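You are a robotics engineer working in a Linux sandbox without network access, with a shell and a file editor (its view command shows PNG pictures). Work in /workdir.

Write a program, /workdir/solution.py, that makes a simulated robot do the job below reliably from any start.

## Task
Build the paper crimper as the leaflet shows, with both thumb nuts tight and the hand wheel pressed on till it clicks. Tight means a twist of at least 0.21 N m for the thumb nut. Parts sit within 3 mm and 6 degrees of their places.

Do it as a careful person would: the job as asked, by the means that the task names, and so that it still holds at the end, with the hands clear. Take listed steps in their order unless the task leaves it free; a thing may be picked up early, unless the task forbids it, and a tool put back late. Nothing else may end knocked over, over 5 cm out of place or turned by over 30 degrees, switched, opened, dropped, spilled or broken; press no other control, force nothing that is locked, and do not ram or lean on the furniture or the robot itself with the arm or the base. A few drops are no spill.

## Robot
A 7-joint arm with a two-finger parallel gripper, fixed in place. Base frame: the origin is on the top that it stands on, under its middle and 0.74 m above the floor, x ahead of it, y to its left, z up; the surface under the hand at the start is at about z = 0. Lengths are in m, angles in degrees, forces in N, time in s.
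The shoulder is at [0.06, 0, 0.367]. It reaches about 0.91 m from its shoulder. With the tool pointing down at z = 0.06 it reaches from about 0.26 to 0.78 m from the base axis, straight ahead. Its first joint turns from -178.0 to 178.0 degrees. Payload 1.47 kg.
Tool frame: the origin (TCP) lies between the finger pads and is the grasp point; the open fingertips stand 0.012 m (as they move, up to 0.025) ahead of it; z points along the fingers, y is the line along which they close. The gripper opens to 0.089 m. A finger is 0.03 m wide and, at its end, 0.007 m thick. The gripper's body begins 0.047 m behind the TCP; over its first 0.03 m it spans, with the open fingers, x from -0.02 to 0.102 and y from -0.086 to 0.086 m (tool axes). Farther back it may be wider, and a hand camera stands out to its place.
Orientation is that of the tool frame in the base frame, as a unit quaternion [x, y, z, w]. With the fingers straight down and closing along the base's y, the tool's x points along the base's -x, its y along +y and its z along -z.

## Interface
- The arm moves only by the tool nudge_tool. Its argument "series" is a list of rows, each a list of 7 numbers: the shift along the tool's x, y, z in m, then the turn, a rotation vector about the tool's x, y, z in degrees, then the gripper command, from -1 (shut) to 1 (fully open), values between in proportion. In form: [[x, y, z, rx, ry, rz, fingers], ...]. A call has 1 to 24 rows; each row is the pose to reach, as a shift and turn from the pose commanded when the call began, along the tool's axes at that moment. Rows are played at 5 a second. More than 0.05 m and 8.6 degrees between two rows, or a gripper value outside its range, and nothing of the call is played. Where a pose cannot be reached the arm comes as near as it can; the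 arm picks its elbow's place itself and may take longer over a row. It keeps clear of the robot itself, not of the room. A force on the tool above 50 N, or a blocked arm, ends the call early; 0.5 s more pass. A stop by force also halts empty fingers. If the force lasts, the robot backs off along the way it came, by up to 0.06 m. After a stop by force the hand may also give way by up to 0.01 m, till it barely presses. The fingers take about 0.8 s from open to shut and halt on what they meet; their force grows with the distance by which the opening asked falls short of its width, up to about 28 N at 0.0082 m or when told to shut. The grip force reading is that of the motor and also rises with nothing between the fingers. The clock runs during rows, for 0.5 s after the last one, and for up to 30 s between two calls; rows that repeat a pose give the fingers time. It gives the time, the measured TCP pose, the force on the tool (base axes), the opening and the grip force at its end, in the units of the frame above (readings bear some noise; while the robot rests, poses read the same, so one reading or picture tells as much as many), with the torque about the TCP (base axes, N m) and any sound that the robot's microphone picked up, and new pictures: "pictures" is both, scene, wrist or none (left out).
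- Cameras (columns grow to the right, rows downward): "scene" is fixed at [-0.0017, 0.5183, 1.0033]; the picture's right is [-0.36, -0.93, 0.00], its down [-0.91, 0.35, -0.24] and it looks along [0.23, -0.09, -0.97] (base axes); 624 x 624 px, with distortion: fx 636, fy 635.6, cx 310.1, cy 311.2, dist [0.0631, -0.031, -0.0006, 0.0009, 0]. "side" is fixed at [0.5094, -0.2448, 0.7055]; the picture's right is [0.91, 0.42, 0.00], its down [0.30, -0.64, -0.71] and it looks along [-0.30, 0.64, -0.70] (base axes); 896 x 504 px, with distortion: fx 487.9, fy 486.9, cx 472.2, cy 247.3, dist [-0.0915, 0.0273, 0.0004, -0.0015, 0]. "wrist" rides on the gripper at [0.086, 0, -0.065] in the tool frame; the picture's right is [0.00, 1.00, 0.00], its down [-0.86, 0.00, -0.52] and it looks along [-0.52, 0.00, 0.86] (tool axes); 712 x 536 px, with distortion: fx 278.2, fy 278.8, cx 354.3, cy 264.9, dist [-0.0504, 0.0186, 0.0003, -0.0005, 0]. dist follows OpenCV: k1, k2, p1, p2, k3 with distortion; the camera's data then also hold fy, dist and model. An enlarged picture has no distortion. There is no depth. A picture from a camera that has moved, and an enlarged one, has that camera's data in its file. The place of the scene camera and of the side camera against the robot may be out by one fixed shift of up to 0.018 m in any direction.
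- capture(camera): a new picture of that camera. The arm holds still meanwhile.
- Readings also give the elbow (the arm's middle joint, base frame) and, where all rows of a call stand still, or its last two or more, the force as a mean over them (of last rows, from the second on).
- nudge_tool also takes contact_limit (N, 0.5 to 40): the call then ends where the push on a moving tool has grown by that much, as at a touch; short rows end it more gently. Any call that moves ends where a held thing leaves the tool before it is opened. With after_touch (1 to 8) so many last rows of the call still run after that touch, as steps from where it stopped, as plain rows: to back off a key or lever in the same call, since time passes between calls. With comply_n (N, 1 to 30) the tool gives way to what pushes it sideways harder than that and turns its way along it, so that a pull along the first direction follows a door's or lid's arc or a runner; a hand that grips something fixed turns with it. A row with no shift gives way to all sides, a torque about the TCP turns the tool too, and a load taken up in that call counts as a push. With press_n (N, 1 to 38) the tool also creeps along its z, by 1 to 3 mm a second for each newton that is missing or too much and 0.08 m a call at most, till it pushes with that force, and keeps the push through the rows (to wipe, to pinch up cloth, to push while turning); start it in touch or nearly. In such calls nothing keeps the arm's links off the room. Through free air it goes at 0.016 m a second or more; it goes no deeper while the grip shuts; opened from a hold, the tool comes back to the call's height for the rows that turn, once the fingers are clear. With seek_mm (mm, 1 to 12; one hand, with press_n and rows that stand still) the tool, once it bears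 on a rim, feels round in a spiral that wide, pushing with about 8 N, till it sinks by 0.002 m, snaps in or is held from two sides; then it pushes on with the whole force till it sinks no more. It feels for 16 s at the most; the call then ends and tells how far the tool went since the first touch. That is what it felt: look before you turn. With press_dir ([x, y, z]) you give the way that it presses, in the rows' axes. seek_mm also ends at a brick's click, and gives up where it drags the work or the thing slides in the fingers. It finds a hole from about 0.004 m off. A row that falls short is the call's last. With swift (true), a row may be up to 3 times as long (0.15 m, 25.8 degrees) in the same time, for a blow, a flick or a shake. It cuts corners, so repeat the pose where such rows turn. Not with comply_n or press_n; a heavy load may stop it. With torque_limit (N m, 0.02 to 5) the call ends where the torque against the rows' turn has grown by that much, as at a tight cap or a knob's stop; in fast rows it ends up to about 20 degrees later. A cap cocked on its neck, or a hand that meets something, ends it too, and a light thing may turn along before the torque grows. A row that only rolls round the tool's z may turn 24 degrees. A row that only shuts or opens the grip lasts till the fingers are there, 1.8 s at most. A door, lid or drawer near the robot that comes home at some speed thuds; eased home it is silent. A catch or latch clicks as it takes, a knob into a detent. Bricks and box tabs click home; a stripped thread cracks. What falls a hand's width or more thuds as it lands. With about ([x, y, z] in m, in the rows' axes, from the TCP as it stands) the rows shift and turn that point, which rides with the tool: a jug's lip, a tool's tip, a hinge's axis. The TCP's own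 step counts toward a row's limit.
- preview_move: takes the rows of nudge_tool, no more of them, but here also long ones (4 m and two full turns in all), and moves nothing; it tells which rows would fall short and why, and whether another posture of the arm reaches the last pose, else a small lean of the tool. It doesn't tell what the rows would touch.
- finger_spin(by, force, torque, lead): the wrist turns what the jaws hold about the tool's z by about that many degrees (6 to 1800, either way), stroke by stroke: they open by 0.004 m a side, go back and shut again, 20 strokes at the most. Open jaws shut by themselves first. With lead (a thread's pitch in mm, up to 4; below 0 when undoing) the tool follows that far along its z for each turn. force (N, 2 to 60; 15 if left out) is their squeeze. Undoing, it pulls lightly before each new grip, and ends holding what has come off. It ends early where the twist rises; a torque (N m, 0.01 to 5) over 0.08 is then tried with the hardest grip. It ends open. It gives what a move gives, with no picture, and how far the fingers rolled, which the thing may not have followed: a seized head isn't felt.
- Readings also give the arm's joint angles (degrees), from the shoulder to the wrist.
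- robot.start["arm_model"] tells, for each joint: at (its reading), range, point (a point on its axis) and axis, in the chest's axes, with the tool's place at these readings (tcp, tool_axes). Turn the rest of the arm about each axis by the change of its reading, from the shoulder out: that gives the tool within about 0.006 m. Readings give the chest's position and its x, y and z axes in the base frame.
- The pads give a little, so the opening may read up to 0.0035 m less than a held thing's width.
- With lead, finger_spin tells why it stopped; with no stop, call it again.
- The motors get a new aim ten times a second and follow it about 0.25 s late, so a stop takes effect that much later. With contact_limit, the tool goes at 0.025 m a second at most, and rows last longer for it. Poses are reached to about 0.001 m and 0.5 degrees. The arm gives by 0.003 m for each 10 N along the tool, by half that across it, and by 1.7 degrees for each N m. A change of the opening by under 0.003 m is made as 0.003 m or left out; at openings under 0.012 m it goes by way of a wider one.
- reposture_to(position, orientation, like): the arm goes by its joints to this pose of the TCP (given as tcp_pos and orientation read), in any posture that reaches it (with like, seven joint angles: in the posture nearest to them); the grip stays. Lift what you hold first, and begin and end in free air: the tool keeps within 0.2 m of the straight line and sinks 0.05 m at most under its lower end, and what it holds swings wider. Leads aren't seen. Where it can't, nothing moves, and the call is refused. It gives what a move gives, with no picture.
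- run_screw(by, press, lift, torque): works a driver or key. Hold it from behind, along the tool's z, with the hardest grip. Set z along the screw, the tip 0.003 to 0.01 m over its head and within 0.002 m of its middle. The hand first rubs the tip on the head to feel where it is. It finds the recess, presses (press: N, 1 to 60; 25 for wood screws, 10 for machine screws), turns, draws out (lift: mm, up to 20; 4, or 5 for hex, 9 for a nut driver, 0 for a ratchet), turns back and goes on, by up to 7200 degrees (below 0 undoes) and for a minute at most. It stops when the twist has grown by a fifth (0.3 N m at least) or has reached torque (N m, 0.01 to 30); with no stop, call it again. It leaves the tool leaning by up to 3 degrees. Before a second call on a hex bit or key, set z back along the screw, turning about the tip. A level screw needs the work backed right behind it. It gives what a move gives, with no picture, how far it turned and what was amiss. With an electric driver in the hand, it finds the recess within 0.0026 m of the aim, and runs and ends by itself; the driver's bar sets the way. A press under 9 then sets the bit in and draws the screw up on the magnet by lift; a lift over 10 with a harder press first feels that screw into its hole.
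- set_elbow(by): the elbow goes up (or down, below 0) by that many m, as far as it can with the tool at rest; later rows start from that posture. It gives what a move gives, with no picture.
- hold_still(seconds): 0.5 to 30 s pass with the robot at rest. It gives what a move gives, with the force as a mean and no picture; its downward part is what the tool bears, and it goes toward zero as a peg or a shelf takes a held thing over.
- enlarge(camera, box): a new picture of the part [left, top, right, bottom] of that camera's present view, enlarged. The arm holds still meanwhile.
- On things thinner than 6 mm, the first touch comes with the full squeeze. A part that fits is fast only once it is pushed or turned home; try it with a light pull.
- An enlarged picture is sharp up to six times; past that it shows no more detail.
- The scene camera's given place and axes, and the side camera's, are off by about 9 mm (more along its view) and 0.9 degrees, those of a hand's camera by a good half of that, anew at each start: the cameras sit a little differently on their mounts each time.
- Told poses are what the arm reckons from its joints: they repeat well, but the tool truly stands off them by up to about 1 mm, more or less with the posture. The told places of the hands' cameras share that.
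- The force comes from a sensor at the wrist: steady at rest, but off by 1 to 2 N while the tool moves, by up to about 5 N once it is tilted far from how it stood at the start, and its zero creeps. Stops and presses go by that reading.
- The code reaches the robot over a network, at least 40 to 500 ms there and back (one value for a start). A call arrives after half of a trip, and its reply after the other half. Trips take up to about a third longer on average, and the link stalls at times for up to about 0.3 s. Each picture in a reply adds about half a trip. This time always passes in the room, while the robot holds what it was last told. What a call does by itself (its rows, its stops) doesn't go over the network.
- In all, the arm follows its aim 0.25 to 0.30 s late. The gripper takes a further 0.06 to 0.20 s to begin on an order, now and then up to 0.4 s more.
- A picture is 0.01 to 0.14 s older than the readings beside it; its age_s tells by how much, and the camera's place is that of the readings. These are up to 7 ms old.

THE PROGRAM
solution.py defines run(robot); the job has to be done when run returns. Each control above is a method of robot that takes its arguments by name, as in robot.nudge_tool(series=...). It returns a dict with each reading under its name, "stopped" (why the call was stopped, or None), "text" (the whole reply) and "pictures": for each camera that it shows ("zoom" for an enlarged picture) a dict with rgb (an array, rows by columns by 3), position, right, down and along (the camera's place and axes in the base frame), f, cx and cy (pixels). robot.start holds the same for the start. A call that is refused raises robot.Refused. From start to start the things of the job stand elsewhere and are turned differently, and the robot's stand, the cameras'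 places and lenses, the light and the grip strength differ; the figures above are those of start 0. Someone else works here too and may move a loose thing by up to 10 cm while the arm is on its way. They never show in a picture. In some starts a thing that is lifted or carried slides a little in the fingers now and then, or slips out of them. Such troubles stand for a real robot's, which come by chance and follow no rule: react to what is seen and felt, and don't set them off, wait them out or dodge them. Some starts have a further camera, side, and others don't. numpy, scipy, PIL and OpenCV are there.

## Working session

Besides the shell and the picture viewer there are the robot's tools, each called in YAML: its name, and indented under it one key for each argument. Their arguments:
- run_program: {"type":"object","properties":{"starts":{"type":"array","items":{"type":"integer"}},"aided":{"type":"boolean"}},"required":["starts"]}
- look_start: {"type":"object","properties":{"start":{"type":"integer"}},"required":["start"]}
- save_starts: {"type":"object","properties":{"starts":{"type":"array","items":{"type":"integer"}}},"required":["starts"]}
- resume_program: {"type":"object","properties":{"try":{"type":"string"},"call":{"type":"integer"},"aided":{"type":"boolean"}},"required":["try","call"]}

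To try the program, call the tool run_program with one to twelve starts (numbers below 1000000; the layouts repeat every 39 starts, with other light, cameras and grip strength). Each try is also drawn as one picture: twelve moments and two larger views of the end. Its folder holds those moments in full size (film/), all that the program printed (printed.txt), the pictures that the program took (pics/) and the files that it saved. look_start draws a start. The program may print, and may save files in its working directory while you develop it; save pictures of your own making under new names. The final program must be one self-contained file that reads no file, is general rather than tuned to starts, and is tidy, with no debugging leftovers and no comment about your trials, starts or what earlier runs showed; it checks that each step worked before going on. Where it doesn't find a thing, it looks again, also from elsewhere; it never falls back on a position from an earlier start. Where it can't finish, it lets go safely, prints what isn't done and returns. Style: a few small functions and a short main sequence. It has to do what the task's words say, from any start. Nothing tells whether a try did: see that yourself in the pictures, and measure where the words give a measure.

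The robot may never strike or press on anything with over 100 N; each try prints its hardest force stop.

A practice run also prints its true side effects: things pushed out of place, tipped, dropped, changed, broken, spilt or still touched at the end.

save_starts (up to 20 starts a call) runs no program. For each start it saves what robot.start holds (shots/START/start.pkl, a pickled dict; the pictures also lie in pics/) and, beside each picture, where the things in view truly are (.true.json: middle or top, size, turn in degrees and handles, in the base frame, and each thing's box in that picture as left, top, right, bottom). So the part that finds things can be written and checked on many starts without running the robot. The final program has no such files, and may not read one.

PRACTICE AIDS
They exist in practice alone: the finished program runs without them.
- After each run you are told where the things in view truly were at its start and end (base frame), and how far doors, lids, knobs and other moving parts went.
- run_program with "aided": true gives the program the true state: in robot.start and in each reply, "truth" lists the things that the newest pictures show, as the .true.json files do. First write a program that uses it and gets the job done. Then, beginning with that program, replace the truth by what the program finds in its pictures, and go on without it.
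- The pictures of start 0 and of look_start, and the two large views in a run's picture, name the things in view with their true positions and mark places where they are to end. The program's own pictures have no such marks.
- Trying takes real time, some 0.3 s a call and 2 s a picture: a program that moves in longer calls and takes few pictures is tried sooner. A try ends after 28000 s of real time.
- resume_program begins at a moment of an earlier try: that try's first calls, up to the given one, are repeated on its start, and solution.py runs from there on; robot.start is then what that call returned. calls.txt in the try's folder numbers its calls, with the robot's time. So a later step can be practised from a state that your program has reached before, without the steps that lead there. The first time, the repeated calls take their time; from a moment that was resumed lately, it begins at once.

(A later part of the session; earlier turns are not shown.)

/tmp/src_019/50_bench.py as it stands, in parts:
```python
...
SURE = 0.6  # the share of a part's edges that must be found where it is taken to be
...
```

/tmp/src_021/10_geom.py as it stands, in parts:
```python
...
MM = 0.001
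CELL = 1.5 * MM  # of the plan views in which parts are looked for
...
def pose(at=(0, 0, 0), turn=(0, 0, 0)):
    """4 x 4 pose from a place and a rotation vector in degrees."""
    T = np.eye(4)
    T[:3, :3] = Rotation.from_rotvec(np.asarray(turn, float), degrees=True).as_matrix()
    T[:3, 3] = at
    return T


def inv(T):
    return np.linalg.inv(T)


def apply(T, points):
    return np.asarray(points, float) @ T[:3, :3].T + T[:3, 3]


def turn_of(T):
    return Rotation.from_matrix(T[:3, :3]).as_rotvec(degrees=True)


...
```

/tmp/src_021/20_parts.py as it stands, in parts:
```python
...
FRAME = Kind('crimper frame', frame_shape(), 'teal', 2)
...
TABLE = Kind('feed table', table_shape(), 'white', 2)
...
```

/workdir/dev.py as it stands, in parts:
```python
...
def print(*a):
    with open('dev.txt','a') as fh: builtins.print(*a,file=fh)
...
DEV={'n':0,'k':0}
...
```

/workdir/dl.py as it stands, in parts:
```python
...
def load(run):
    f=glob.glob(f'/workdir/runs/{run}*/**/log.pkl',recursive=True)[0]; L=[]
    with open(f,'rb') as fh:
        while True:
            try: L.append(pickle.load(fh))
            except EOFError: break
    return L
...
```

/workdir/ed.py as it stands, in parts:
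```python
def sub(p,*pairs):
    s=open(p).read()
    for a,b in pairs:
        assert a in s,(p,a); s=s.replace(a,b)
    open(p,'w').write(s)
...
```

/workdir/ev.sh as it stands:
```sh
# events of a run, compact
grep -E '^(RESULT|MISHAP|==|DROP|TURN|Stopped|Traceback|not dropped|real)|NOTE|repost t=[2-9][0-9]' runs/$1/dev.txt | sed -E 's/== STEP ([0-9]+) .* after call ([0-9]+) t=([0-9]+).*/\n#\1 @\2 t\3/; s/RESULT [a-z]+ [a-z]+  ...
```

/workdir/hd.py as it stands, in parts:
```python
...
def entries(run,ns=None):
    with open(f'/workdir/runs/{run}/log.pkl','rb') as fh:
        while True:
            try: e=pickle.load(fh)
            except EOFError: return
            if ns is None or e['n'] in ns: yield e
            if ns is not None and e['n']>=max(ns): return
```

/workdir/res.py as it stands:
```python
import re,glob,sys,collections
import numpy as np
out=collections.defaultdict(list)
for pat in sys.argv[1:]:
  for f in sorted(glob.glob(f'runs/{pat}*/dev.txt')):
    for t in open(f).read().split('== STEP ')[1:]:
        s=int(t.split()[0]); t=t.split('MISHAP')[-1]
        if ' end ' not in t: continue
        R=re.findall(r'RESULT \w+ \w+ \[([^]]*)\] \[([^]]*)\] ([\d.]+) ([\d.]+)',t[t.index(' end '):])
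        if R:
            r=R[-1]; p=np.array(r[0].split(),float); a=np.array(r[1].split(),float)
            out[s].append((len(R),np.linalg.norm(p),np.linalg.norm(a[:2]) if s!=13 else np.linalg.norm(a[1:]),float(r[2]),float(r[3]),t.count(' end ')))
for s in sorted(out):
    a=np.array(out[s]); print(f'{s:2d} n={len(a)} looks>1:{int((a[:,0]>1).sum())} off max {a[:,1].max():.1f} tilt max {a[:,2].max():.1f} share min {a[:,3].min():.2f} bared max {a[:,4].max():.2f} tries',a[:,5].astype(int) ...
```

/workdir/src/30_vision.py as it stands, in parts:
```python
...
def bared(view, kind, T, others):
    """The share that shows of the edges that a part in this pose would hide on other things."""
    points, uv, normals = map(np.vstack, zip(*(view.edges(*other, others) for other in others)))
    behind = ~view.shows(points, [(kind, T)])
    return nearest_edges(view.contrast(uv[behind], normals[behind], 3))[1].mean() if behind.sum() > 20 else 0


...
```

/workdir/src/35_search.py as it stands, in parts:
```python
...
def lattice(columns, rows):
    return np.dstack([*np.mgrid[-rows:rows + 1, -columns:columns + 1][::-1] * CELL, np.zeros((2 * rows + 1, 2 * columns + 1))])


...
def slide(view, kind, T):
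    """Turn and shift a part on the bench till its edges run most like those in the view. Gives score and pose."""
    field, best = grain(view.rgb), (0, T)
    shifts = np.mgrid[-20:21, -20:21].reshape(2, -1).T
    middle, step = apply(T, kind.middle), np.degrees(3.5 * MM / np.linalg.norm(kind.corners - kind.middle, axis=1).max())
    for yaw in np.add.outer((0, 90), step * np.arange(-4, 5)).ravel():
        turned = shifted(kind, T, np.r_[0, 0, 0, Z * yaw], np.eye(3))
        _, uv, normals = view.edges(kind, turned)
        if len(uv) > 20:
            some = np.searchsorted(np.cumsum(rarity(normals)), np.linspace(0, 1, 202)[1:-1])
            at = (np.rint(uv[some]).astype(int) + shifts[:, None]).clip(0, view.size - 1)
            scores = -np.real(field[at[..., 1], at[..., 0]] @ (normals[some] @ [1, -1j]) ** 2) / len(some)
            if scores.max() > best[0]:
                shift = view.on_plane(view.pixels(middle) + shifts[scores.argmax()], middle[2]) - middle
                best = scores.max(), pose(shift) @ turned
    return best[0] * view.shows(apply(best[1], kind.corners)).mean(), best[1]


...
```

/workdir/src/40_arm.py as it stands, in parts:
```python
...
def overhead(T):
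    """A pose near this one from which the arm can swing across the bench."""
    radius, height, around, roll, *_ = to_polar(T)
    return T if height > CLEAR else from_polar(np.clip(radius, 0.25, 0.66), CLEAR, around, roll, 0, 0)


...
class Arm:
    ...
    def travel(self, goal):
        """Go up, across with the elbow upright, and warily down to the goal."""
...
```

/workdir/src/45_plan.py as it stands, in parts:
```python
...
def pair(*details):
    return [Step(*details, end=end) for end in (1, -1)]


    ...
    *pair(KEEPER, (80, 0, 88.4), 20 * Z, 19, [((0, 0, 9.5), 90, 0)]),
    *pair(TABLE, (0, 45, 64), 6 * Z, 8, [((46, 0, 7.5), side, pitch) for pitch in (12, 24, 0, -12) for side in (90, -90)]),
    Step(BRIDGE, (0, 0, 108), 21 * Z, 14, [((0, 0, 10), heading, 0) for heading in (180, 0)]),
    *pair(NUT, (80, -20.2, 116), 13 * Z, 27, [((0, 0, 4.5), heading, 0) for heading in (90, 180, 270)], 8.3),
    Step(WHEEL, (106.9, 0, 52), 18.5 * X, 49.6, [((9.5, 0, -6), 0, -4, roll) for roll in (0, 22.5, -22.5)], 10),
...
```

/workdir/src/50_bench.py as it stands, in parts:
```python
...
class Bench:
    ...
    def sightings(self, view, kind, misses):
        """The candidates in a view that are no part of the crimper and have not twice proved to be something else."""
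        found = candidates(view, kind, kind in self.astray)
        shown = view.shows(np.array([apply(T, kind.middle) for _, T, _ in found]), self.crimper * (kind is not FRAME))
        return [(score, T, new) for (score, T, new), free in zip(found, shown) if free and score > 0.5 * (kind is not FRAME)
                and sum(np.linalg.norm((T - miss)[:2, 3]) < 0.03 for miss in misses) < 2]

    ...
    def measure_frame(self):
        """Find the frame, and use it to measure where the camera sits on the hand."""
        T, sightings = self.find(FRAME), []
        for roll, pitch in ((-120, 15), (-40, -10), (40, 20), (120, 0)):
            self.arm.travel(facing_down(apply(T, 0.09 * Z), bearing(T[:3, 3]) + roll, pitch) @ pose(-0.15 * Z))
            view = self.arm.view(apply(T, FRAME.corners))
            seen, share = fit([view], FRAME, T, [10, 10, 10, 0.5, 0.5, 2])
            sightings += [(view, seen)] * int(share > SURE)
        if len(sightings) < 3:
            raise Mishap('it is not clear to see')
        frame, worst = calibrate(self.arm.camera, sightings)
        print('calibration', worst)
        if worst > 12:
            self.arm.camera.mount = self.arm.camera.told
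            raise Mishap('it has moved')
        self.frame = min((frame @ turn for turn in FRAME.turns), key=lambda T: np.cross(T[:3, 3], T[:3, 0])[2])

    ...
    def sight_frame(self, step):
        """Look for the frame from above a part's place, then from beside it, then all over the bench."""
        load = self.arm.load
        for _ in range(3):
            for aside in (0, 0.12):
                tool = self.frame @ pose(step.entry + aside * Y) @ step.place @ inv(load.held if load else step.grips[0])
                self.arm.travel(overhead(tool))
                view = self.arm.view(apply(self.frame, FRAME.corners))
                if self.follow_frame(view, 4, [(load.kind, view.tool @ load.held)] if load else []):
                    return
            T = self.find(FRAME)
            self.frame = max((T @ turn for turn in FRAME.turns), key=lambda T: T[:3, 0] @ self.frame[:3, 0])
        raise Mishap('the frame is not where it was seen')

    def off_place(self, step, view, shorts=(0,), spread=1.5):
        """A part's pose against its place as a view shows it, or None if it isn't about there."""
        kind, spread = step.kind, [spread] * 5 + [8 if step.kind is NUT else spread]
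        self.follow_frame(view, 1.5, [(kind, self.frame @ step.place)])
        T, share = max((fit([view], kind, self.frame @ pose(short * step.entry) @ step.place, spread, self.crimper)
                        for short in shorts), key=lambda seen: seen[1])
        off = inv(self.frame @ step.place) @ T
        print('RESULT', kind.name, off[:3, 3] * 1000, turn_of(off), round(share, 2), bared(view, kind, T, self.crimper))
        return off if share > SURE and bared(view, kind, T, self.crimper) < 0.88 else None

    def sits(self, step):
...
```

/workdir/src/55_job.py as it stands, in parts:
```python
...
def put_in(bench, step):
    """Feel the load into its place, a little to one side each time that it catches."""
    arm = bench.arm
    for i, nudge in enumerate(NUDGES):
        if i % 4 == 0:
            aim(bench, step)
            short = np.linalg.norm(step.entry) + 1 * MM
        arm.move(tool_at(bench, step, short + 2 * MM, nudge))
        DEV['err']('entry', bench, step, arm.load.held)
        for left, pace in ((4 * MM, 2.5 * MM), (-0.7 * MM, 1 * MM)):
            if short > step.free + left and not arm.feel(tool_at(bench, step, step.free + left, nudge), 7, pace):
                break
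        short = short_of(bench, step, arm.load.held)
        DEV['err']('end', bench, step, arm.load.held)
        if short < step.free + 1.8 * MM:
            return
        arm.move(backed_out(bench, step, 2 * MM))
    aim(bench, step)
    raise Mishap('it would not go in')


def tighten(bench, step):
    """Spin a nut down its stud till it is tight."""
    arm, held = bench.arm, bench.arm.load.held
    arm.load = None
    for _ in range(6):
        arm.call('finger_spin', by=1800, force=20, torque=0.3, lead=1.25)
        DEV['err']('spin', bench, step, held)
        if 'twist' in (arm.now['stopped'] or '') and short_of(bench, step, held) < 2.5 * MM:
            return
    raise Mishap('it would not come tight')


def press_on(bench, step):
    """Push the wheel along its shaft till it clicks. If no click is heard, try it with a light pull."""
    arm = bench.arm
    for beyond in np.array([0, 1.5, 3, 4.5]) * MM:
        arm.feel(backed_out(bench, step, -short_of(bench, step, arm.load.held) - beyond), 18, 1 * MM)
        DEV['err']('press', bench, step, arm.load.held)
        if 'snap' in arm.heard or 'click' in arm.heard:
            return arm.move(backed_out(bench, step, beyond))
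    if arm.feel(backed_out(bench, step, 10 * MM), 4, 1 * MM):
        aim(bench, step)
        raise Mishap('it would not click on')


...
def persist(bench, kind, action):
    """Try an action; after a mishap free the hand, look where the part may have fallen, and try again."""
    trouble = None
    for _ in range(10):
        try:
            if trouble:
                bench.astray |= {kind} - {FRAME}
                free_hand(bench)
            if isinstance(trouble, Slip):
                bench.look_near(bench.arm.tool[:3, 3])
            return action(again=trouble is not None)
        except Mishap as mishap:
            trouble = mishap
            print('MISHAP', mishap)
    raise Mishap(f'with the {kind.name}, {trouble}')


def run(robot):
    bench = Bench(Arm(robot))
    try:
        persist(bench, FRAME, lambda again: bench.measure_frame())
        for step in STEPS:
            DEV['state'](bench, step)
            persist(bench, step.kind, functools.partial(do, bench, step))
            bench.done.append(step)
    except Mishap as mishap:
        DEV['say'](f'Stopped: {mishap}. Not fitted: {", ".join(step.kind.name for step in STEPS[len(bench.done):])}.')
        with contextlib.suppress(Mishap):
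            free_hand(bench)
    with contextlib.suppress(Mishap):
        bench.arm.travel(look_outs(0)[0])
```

```bash
cd /workdir; python res.py 023; for d in runs/023_*; do echo $d; sh ev.sh $(basename $d) "" 400; grep -E 'snap|crack|thud' $d/dev.txt | cut -c1-160 | head -4; done
```

```text
 0 n=10 looks>1:0 off max 0.8 tilt max 0.6 share min 0.86 bared max 0.00 tries [1 1 1 3 1 4 6 1 1 3]
 1 n=10 looks>1:0 off max 0.6 tilt max 0.4 share min 0.97 bared max 0.00 tries [1 1 3 1 1 1 2 1 1 4]
 2 n=10 looks>1:0 off max 1.0 tilt max 0.5 share min 0.75 bared max 0.70 tries [1 1 1 1 1 1 1 1 1 1]
 3 n=10 looks>1:0 off max 0.8 tilt max 0.9 share min 0.96 bared max 0.52 tries [1 1 1 1 2 3 1 2 1 6]
 4 n=10 looks>1:0 off max 1.3 tilt max 0.5 share min 0.95 bared max 0.77 tries [2 1 1 1 1 1 1 1 1 2]
 5 n=10 looks>1:0 off max 1.0 tilt max 0.3 share min 0.84 bared max 0.68 tries [1 1 1 1 1 1 1 1 1 1]
 6 n=10 looks>1:0 off max 0.6 tilt max 0.5 share min 0.92 bared max 0.42 tries [2 1 1 1 4 1 1 2 2 2]
 7 n=10 looks>1:0 off max 1.1 tilt max 0.7 share min 0.88 bared max 0.43 tries [1 3 1 6 1 1 1 1 1 1]
 8 n=10 looks>1:0 off max 1.2 tilt max 0.7 share min 0.88 bared max 0.21 tries [1 1 1 1 1 1 1 1 1 1]
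 9 n=10 looks>1:0 off max 0.9 tilt max 0.9 share min 0.81 bared max 0.32 tries [1 1 1 1 1 1 1 1 1 1]
10 n=10 looks>1:0 off max 1.8 tilt max 0.5 share min 0.88 bared max 0.18 tries [1 1 1 1 1 1 1 1 2 1]
11 n=10 looks>1:0 off max 1.7 tilt max 0.6 share min 0.95 bared max 0.28 tries [2 2 1 1 2 2 1 1 1 2]
12 n=10 looks>1:0 off max 1.5 tilt max 0.5 share min 0.97 bared max 0.21 tries [1 1 1 1 1 1 1 1 1 1]
13 n=10 looks>1:0 off max 2.2 tilt max 0.4 share min 0.82 bared max 0.13 tries [1 1 1 1 1 1 1 1 1 1]
runs/023_start42
#13 @454 t1107| [486] NOTE heard: snap|R[ 1.08 -0.21 -0.01]0.99,0.07|real 2102.2895011901855|
   [486] NOTE heard: snap
runs/023_start51
#6 @216 t411|M:is not where it was seen|R[-1.93 1.97 20.67]0.48,0.81|R[ 0.07 -0.16 -0.45]0.96,0.32
#13 @458 t1175| [484] NOTE heard: snap|R[-0.41 0.08 -0.14]0.97,0.08|real 2125.0021679401398|
   [484] NOTE heard: snap
runs/023_start52
#3 @150 t256|M:is not where it was seen|R[ 0.21 0.26 -0.94]0.5,0.98|R[-0.27 -0.01 0.33]0.97,0.29
#13 @467 t1112| [493] NOTE heard: snap|R[-1.33 -0.19 0.3 ]0.96,0.10|real 2074.8273832798004|
   [493] NOTE heard: snap
runs/023_start58
#13 @442 t1063| [468] NOTE heard: snap|R[-1.98 -0.78 0.6 ]0.99,0.10|real 2002.5847804546356|
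   [468] NOTE heard: snap
runs/023_start59
#13 @435 t1086| [460] NOTE heard: snap|R[-0.94 0.06 0.33]0.96,0.08|real 2044.5600473880768|
   [460] NOTE heard: snap
runs/023_start62
#13 @435 t1056| [461] NOTE heard: snap|R[-0.94 0.36 0.3 ]0.82,0.05|real 1955.1724379062653|
   [461] NOTE heard: snap
runs/023_start63
#13 @439 t1164| [464] NOTE heard: snap|R[-1.15 -1.04 0.26]0.97,0.13|real 2094.426103115082|
   [464] NOTE heard: snap
runs/023_start64
#7 @250 t454|M:is not where it was seen|R[ 3.45 0.32 19.42]0.43,0.83|R[ 0.14 -0.58 -0.47]0.88,0.42
#13 @459 t1132| [485] NOTE heard: snap|R[1.31 0.33 0.05]0.94,0.13|real 2083.2258780002594|
   [485] NOTE heard: snap
runs/023_start65
#13 @431 t1096| [457] NOTE heard: snap|R[-1.95 -0.45 0.38]0.97,0.12|real 2038.0009942054749|
   [457] NOTE heard: snap
runs/023_start66
#13 @461 t1125| [486] NOTE heard: snap|R[-1.85 0.7 0.42]0.95,0.06|real 2104.215260028839|
   [486] NOTE heard: snap
```

```bash
cd /workdir; cat drop.py scen.py names.py ed.py; ls pics | head -50; ls runs/023_start42 | grep -v '^fit' | head -40
```

```text
# ---- dev: provoked drops
SCEN={}
def scen(robot): return SCEN.get(round(robot.start['tcp_pos'][0],4),{})
def provoke(bench,step,sc):
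    arm=bench.arm; rng=DEV.setdefault('rng',np.random.default_rng(sc.get('seed',0)))
    goal=raised(arm.tool,rng.uniform(*sc.get('up',(0,0.12))))
    if sc.get('tilt'): goal=goal@pose(turn=[rng.uniform(-1,1)*15,rng.uniform(0.85,1)*sc['tilt'],0])
    arm.move(goal)
    if sc.get('along'):
        a,b=to_polar(overhead(arm.tool)),to_polar(overhead(tool_at(bench,step,0.03))); arm.move(overhead(arm.tool)); arm.move(from_polar(*(a+(b-a)*rng.uniform(*sc['along']))))
    print('DROP',step.kind.name,arm.tool[:3,3]); load=arm.load
    arm.set_fingers(arm.opening+8*MM); arm.load=load; arm.asked=0; arm.play([arm.tool]*8); print('not dropped')
_fetch=fetch
def fetch(bench,step):
    _fetch(bench,step); sc=DEV['sc']; i=STEPS.index(step)
    if i in sc.get('steps',()) and i not in DEV.setdefault('dropped',set()):
        DEV['dropped'].add(i); provoke(bench,step,dict(sc,**sc['steps'][i]))
_turn_over=rearrange
def rearrange(bench,kind,T):
    print('TURN',kind.name,T[:3,3],T[2,:3]); _turn_over(bench,kind,T)
_job=run
def run(robot):
    DEV['sc']=sc=scen(robot)
    del STEPS[sc.get('until',14):]
    return _job(robot)
_t=dict(tilt=85,up=(0,0.02))
SCEN.update({0.4618:dict(steps={12:_t,13:_t},seed=2),
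 0.4911:dict(steps={2:dict(along=(0.2,0.5)),7:_t,9:_t},until=10,seed=3), 0.1355:dict(steps={1:_t,4:_t,7:dict(tilt=50,up=(0,0.05))},until=8,seed=4)})
import ast,sys,builtins,symtable
src=open(sys.argv[1]).read()
top=symtable.symtable(src,'x','exec')
g={s.get_name() for s in top.get_symbols() if s.is_assigned() or s.is_imported() or s.is_namespace()}
used=set()
def walk(t):
    for s in t.get_symbols():
        if s.is_global() and s.is_referenced(): used.add(s.get_name())
        if t.get_type()=='function' and s.is_local() and not s.is_referenced() and not s.is_parameter() and s.get_name() not in('_',) and not any(s.get_name() in [x.get_name() for x in c.get_symbols()] for c in t.get_children()): print('unused local',t.get_name(),s.get_name())
    for c in t.get_children(): walk(c)
walk(top)
used|={s.get_name() for s in top.get_symbols() if s.is_referenced()}
print('undefined',used-g-set(dir(builtins))); print('unused',g-used)
tree=ast.parse(src); attrs={n.attr for n in ast.walk(tree) if isinstance(n,ast.Attribute) and isinstance(n.ctx,ast.Load)}
print('unused methods',[f.name for c in tree.body if isinstance(c,ast.ClassDef) for f in c.body if isinstance(f,ast.FunctionDef) and f.name not in attrs and f.name!='__init__'])
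print('unused attrs',{n.attr for n in ast.walk(tree) if isinstance(n,ast.Attribute) and isinstance(n.ctx,ast.Store)}-attrs)
print('long',[i+1 for i,l in enumerate(src.split('\n')) if len(l)>120])
def sub(p,*pairs):
    s=open(p).read()
    for a,b in pairs:
        assert a in s,(p,a); s=s.replace(a,b)
    open(p,'w').write(s)
def between(p,a,b,new):
    s=open(p).read(); i=s.index(a); j=s.index(b,i+1) if b else len(s); open(p,'w').write(s[:i]+new+s[j:])
a.png
b.png
leaf0.png
leaf1.png
m1.png
calls.txt
dev.txt
film
film.png
log.pkl
pics
printed.txt
solution.py
state0.pkl
state1.pkl
state10.pkl
state11.pkl
state12.pkl
state13.pkl
state2.pkl
state3.pkl
state4.pkl
state5.pkl
state6.pkl
state7.pkl
state8.pkl
state9.pkl
```

View /workdir/start0/pics/000_side.png

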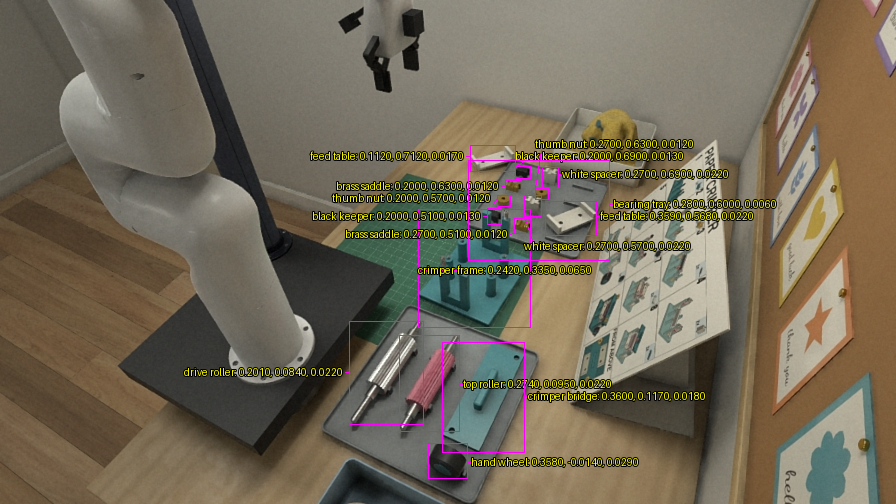

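View /workdir/pics/leaf0.png

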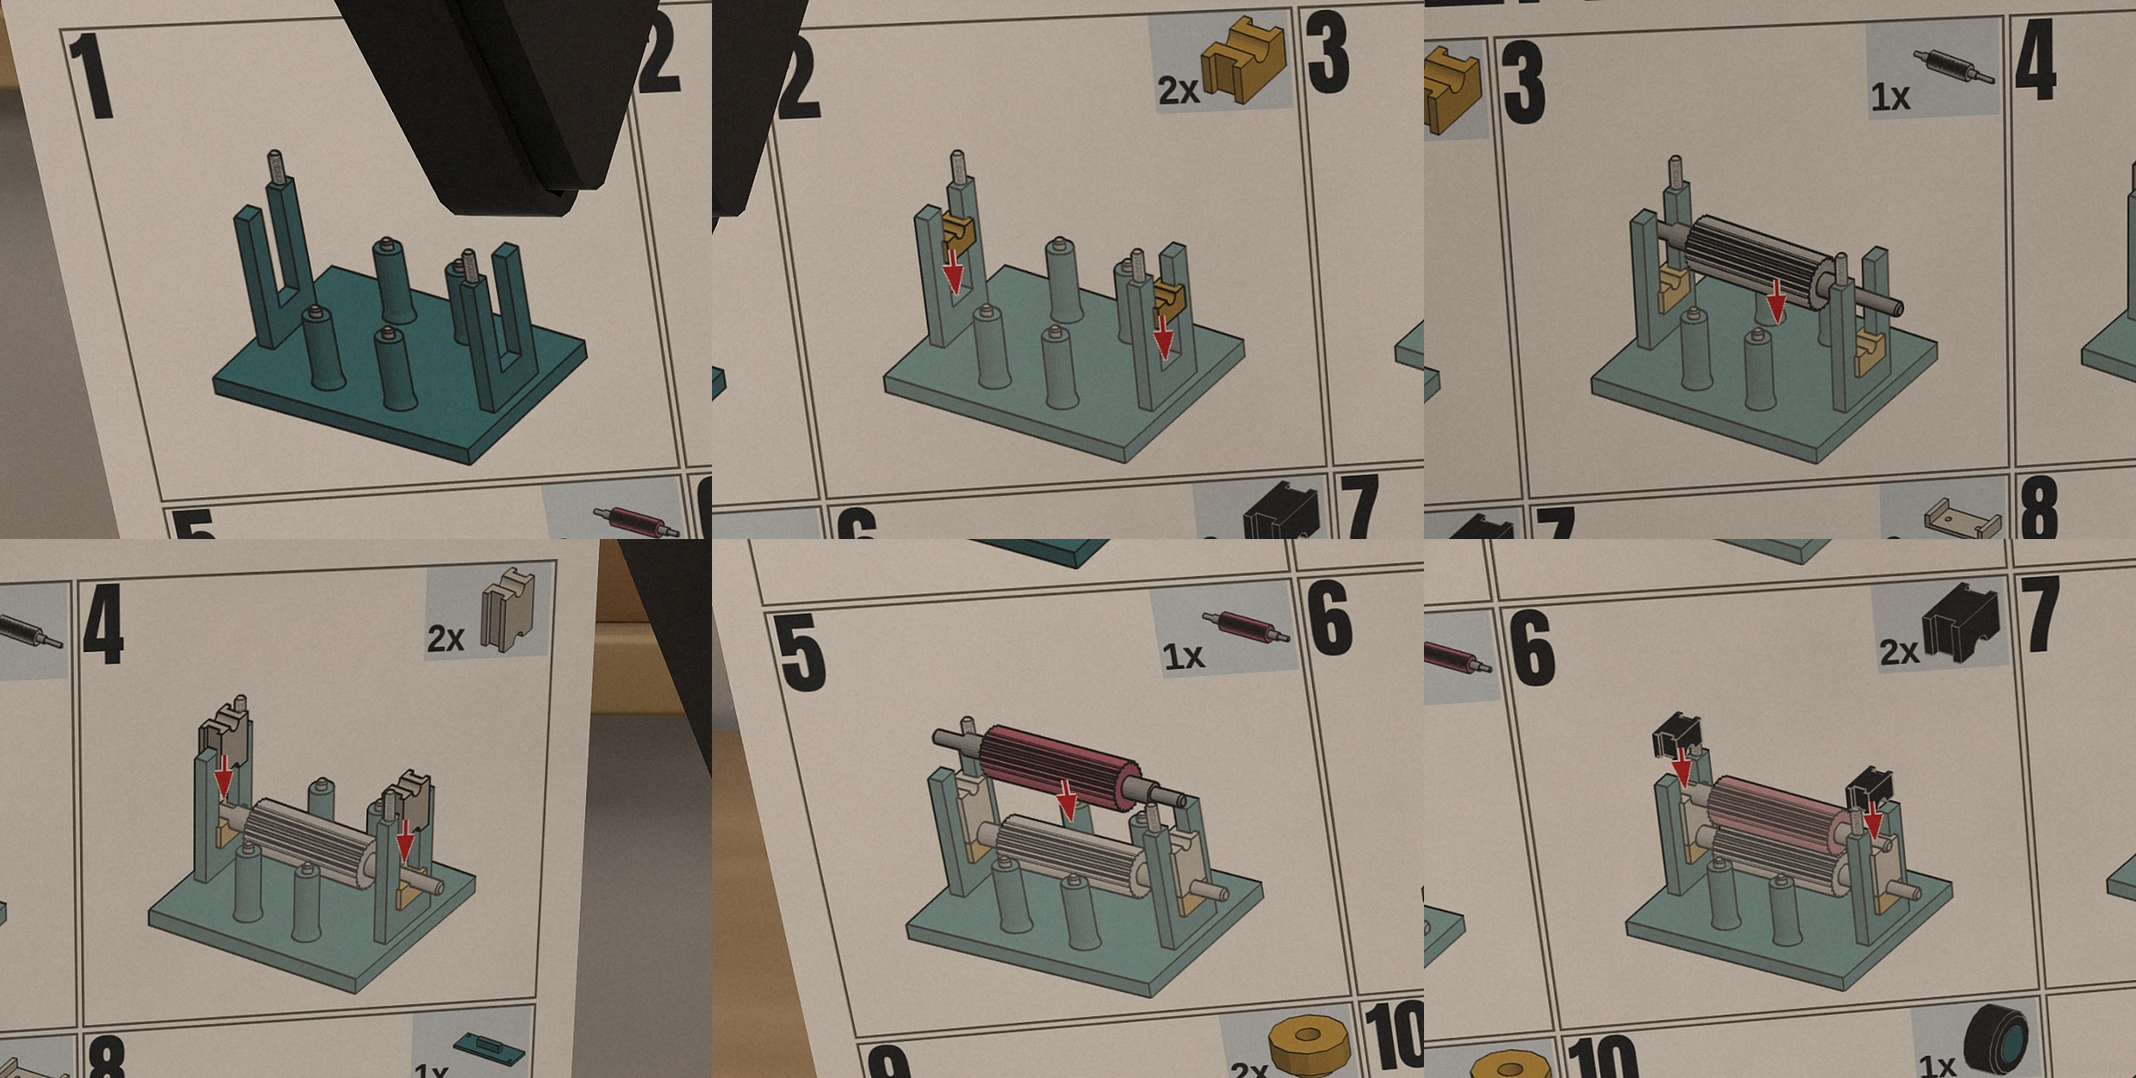

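View /workdir/runs/023_start64/film.png

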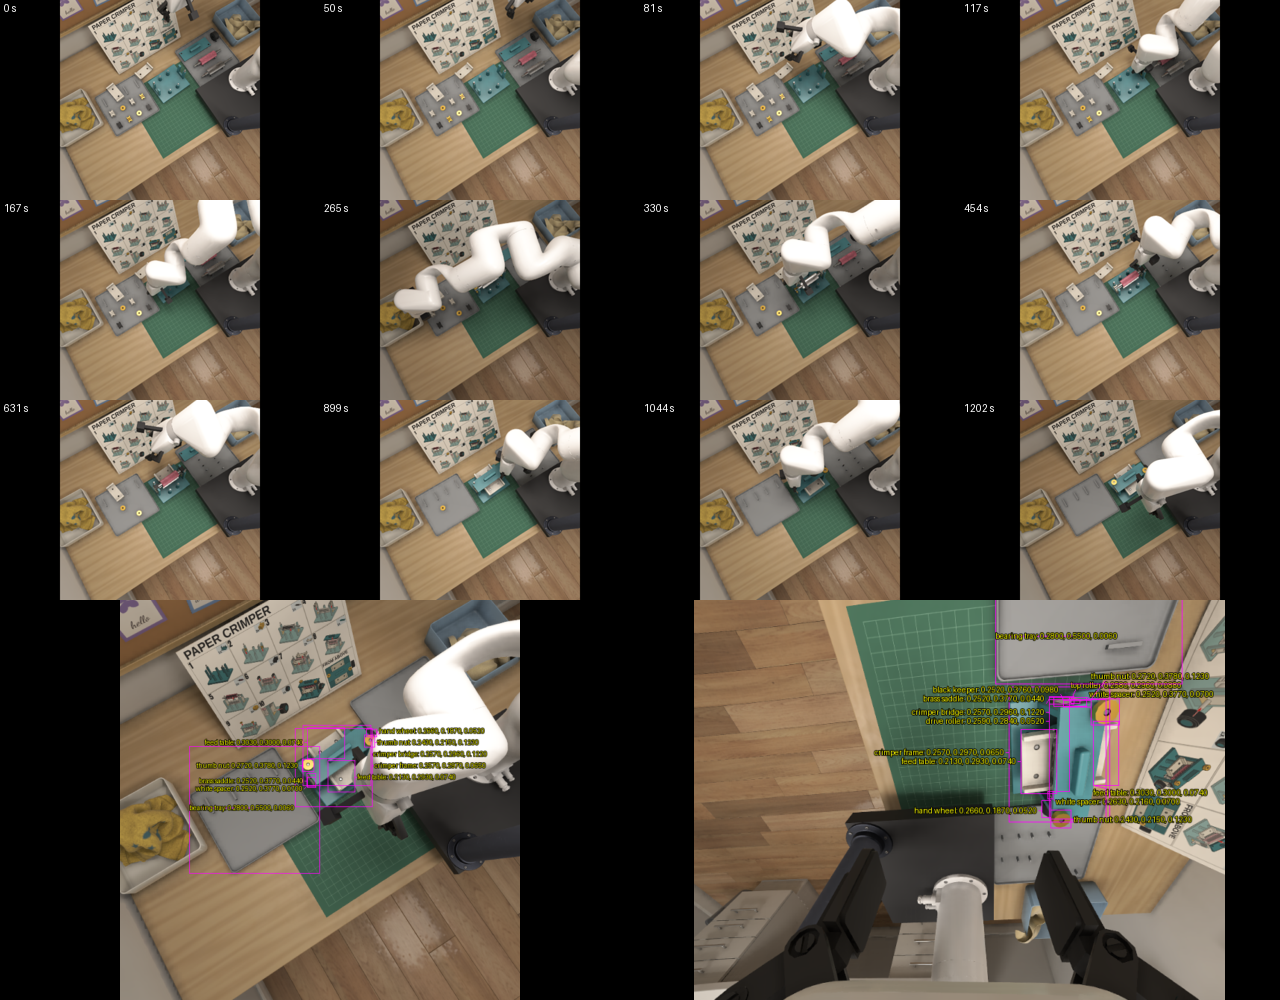

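```bash
cd /workdir; cat hd.py; grep -h 'finger_spin' runs/023_*/dev.txt | sed -E 's/\[[0-9]+\] //' | cut -c1-150 | sort | uniq -c | sort -rn | head -24; grep -n finger_spin runs/023_start64/calls.txt | head
```

```text
import pickle
def entries(run,ns=None):
    with open(f'/workdir/runs/{run}/log.pkl','rb') as fh:
        while True:
            try: e=pickle.load(fh)
            except EOFError: return
            if ns is None or e['n'] in ns: yield e
            if ns is not None and e['n']>=max(ns): return
      1    finger_spin STOP the twist at the wrist rose to the torque asked for [0.7, -0.2, -0.3] [0.04, 0.11, 0.01]
      1    finger_spin STOP the twist at the wrist rose to the torque asked for [0.4, 0.3, -0.5] [-0.08, 0.04, -0.01]
      1    finger_spin STOP the twist at the wrist rose to the torque asked for [0.4, 0.1, 0.2] [-0.02, 0.06, -0.01]
      1    finger_spin STOP the twist at the wrist rose to the torque asked for [0.3, 0.4, 0.3] [-0.06, 0.06, -0.01]
      1    finger_spin STOP the twist at the wrist rose to the torque asked for [0.3, -0.4, -0.7] [0.06, 0.04, -0.01]
      1    finger_spin STOP the twist at the wrist rose to the torque asked for [0.2, 0.1, -1.0] [0.0, 0.03, 0.0]
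      1    finger_spin STOP the twist at the wrist rose to the torque asked for [0.2, 0.1, -0.7] [-0.02, 0.03, 0.01]
      1    finger_spin STOP the twist at the wrist rose to the torque asked for [0.2, 0.0, 1.2] [0.02, 0.04, 0.0]
      1    finger_spin STOP the twist at the wrist rose to the torque asked for [0.2, -0.5, 1.0] [0.09, 0.02, -0.01]
      1    finger_spin STOP the twist at the wrist rose to the torque asked for [0.0, 0.2, -0.6] [-0.05, -0.01, -0.01]
      1    finger_spin STOP the twist at the wrist rose to the torque asked for [-1.3, 0.8, -0.4] [-0.11, -0.18, 0.01]
      1    finger_spin STOP the twist at the wrist rose to the torque asked for [-0.9, 0.6, -0.9] [-0.08, -0.13, 0.0]
      1    finger_spin STOP the twist at the wrist rose to the torque asked for [-0.8, -0.7, 0.5] [0.12, -0.12, 0.01]
      1    finger_spin STOP the twist at the wrist rose to the torque asked for [-0.5, -0.5, 0.6] [0.08, -0.07, 0.0]
      1    finger_spin STOP the twist at the wrist rose to the torque asked for [-0.5, -0.2, -0.6] [0.0, -0.08, 0.01]
      1    finger_spin STOP the twist at the wrist rose to the torque asked for [-0.3, -0.7, 0.5] [0.11, -0.07, 0.01]
      1    finger_spin STOP the twist at the wrist rose to the torque asked for [-0.2, -0.3, 0.2] [0.04, -0.02, 0.0]
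      1    finger_spin STOP the twist at the wrist rose to the torque asked for [-0.2, -0.2, -0.7] [0.02, -0.03, 0.02]
      1    finger_spin STOP the twist at the wrist rose to the torque asked for [-0.1, -0.5, 1.4] [0.1, -0.01, -0.01]
      1    finger_spin STOP the twist at the wrist rose to the torque asked for [-0.1, -0.3, 0.0] [0.03, -0.03, 0.01]
419:419 839.2 s finger_spin
420:420 898.8 s finger_spin
421:421 933.1 s finger_spin
453:453 1044.0 s finger_spin
454:454 1104.0 s finger_spin
455:455 1127.9 s finger_spin
```

View /workdir/pics/leaf1.png

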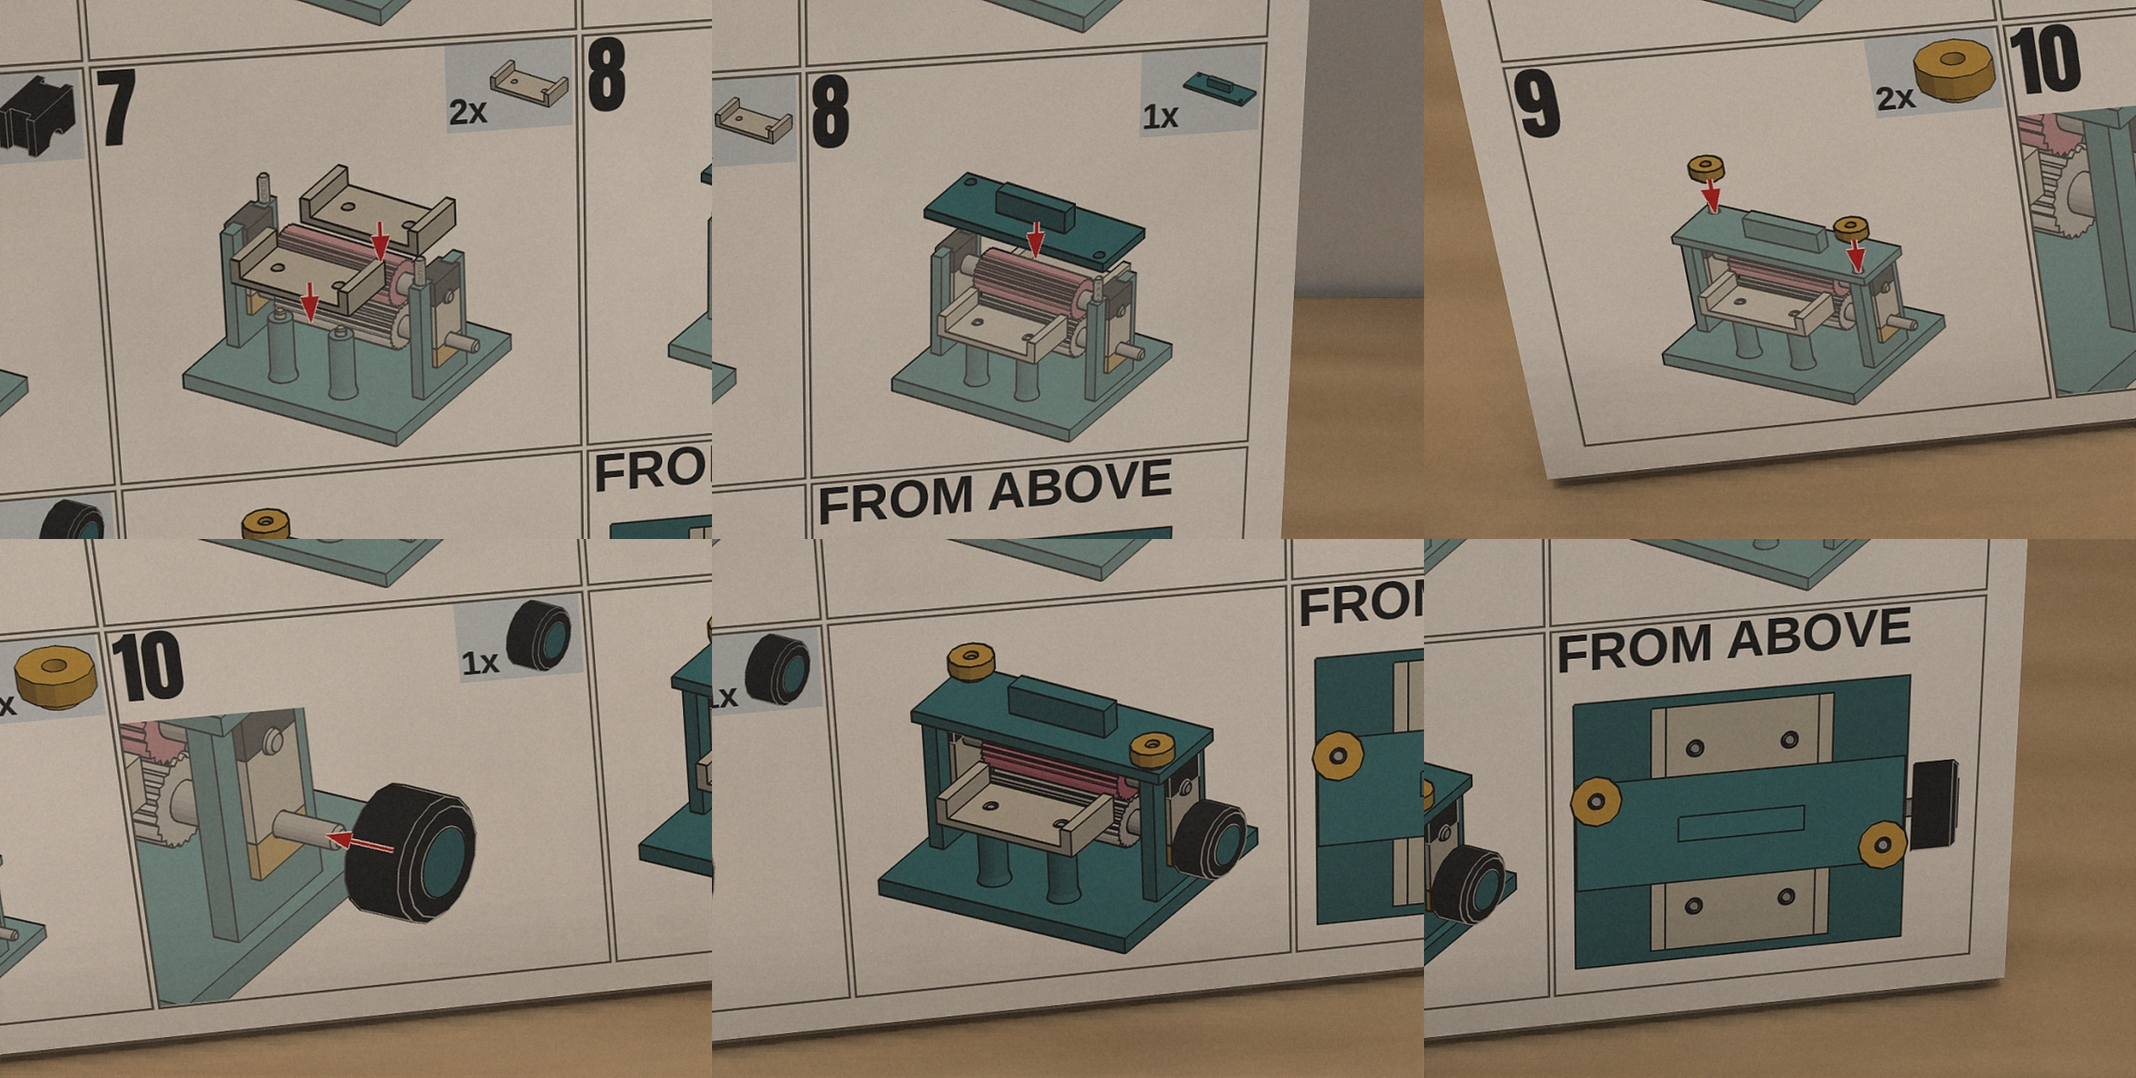

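```bash
cd /workdir; timeout 100 python -c "
from hd import entries
for e in entries('023_start64',{420,421,455,485}):
    print(e['n'],e['text'][:700].replace('\n',' | ')); print([k for k in e]); print()
"
cp -r src src_023
python - <<'E'
from ed import *
sub('src/35_search.py',
("""    return np.dstack([*np.mgrid[-rows:rows + 1, -columns:columns + 1][::-1] * CELL, np.zeros((2 * rows + 1, 2 * columns + 1))])
""","""    y, x = np.mgrid[-rows:rows + 1, -columns:columns + 1] * CELL
    return np.dstack([x, y, np.zeros_like(x)])
"""),
("""    middle, step = apply(T, kind.middle), np.degrees(3.5 * MM / np.linalg.norm(kind.corners - kind.middle, axis=1).max())
""","""    middle = apply(T, kind.middle)
    step = np.degrees(3.5 * MM / np.linalg.norm(kind.corners - kind.middle, axis=1).max())
"""))
sub('src/45_plan.py',
("""    *pair(TABLE, (0, 45, 64), 6 * Z, 8, [((46, 0, 7.5), side, pitch) for pitch in (12, 24, 0, -12) for side in (90, -90)]),
""","""    *pair(TABLE, (0, 45, 64), 6 * Z, 8,
          [((46, 0, 7.5), heading, pitch) for pitch in (12, 24, 0, -12) for heading in (90, -90)]),
"""))
sub('src/50_bench.py',
("""        return [(score, T, new) for (score, T, new), free in zip(found, shown) if free and score > 0.5 * (kind is not FRAME)
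                and sum(""","""        least = 0 if kind is FRAME else 0.5
        return [(score, T, new) for (score, T, new), free in zip(found, shown) if free and score > least
                and sum("""),
("""        print('calibration', worst)
""",""),
("""        load = self.arm.load
        for _ in range(3):
            for aside in (0, 0.12):
                tool = self.frame @ pose(step.entry + aside * Y) @ step.place @ inv(load.held if load else step.grips[0])
                self.arm.travel(overhead(tool))
""","""        load = self.arm.load
        grip = inv(load.held if load else step.grips[0])
        for _ in range(3):
            for aside in (0, 0.12):
                self.arm.travel(overhead(self.frame @ pose(step.entry + aside * Y) @ step.place @ grip))
"""),
("""        off = inv(self.frame @ step.place) @ T
        print('RESULT', kind.name, off[:3, 3] * 1000, turn_of(off), round(share, 2), bared(view, kind, T, self.crimper))
        return off if share > SURE and bared(view, kind, T, self.crimper) < 0.88 else None
""","""        there = share > SURE and bared(view, kind, T, self.crimper) < 0.88
        return inv(self.frame @ step.place) @ T if there else None
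"""))
sub('src/55_job.py',
("""        DEV['err']('entry', bench, step, arm.load.held)
""",""),
("""        DEV['err']('end', bench, step, arm.load.held)
""",""),
("""        DEV['err']('spin', bench, step, held)
""",""),
("""        DEV['err']('press', bench, step, arm.load.held)
""",""),
("""            print('MISHAP', mishap)
""",""),
("""            DEV['state'](bench, step)
""",""),
("""        DEV['say'](f'Stopped""","""        print(f'Stopped"""))
E
grep -n "load.held if load\|step.grips\[0\]" src/*.py
```

```text
420 clock: 898.8 | tcp_pos: [0.2425, 0.2146, 0.1461] | orientation: [-0.291, 0.957, 0.001, 0.001] | contact_force: [0.4, 0.4, 0.2] | mean force: [0.34, 0.41, 0.21] | ft_torque: [-0.05, 0.06, -0.01] | opening: 0.0392 | grip_force: 0.1 | joint angles: [1.9, -20.8, 55.7, 165.2, 34.5, 31.4, 171.6] | elbow: [-0.018, 0.0409, 0.651] | chest position: [-0.0001, -0.0002, 0.3671] | chest axes: [[1.0, 0.0, 0.0], [0.0, 1.0, 0.0], [0.0, 0.0, 1.0]] | fingers rolled: 910.0 | strokes: 6
['stopped', 'text', 'clock', 'tcp_pos', 'orientation', 'contact_force', 'mean force', 'ft_torque', 'opening', 'grip_force', 'joint angles', 'elbow', 'chest position', 'chest axes', 'fingers rolled', 'strokes', 'call', 'n', 'args', 'pictures']

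421 clock: 933.1 | tcp_pos: [0.2434, 0.2154, 0.1448] | orientation: [0.98, 0.198, 0.001, -0.002] | contact_force: [0.4, 0.1, 0.2] | mean force: [0.45, 0.35, 0.12] | ft_torque: [-0.02, 0.06, -0.01] | opening: 0.0392 | grip_force: 0.0 | joint angles: [28.6, -14.0, 24.1, 166.5, 12.9, 26.8, 17.8] | elbow: [0.0279, 0.0068, 0.663] | chest position: [-0.0001, -0.0002, 0.3671] | chest axes: [[1.0, 0.0, 0.0], [0.0, 1.0, 0.0], [0.0, 0.0, 1.0]] | fingers rolled: 237.0 | strokes: 4 | stopped: the twist at the wrist rose to the torque asked for
['stopped', 'text', 'clock', 'tcp_pos', 'orientation', 'contact_force', 'mean force', 'ft_torque', 'opening', 'grip_force', 'joint angles', 'elbow', 'chest position', 'chest axes', 'fingers rolled', 'strokes', 'call', 'n', 'args', 'pictures']

455 clock: 1127.9 | tcp_pos: [0.2709, 0.3781, 0.1449] | orientation: [0.981, 0.193, 0.003, 0.0] | contact_force: [0.3, 0.4, 0.3] | mean force: [0.37, 0.49, 0.32] | ft_torque: [-0.06, 0.06, -0.01] | opening: 0.0392 | grip_force: 0.0 | joint angles: [39.6, 12.7, 20.7, 136.6, -8.9, 31.7, 45.2] | elbow: [0.1351, 0.0862, 0.6421] | chest position: [-0.0001, -0.0002, 0.3671] | chest axes: [[1.0, 0.0, 0.0], [0.0, 1.0, 0.0], [0.0, 0.0, 1.0]] | fingers rolled: 100.0 | strokes: 3 | stopped: the twist at the wrist rose to the torque asked for
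['stopped', 'text', 'clock', 'tcp_pos', 'orientation', 'contact_force', 'mean force', 'ft_torque', 'opening', 'grip_force', 'joint angles', 'elbow', 'chest position', 'chest axes', 'fingers rolled', 'strokes', 'call', 'n', 'args', 'pictures']

485 clock: 1188.5 | tcp_pos: [0.2723, 0.1808, 0.0669] | orientation: [0.715, -0.671, -0.153, 0.123] | contact_force: [-0.2, 0.8, 1.1] | ft_torque: [-0.06, 0.15, 0.16] | opening: 0.0497 | grip_force: 27.3 | joint angles: [11.2, 16.1, 20.4, 151.3, 14.0, 32.9, 105.0] | elbow: [0.182, 0.043, 0.6351] | joints allow a turn about the tool's z of: [80.0, -340.0] | chest position: [-0.0001, -0.0002, 0.3671] | chest axes: [[1.0, 0.0, 0.0], [0.0, 1.0, 0.0], [0.0, 0.0, 1.0]] | heard: snap
['stopped', 'text', 'clock', 'tcp_pos', 'orientation', 'contact_force', 'ft_torque', 'opening', 'grip_force', 'joint angles', 'elbow', "joints allow a turn about the tool's z of", 'chest position', 'chest axes', 'heard', 'call', 'n', 'args', 'pictures']

src/50_bench.py:136:        grip = inv(load.held if load else step.grips[0])
```

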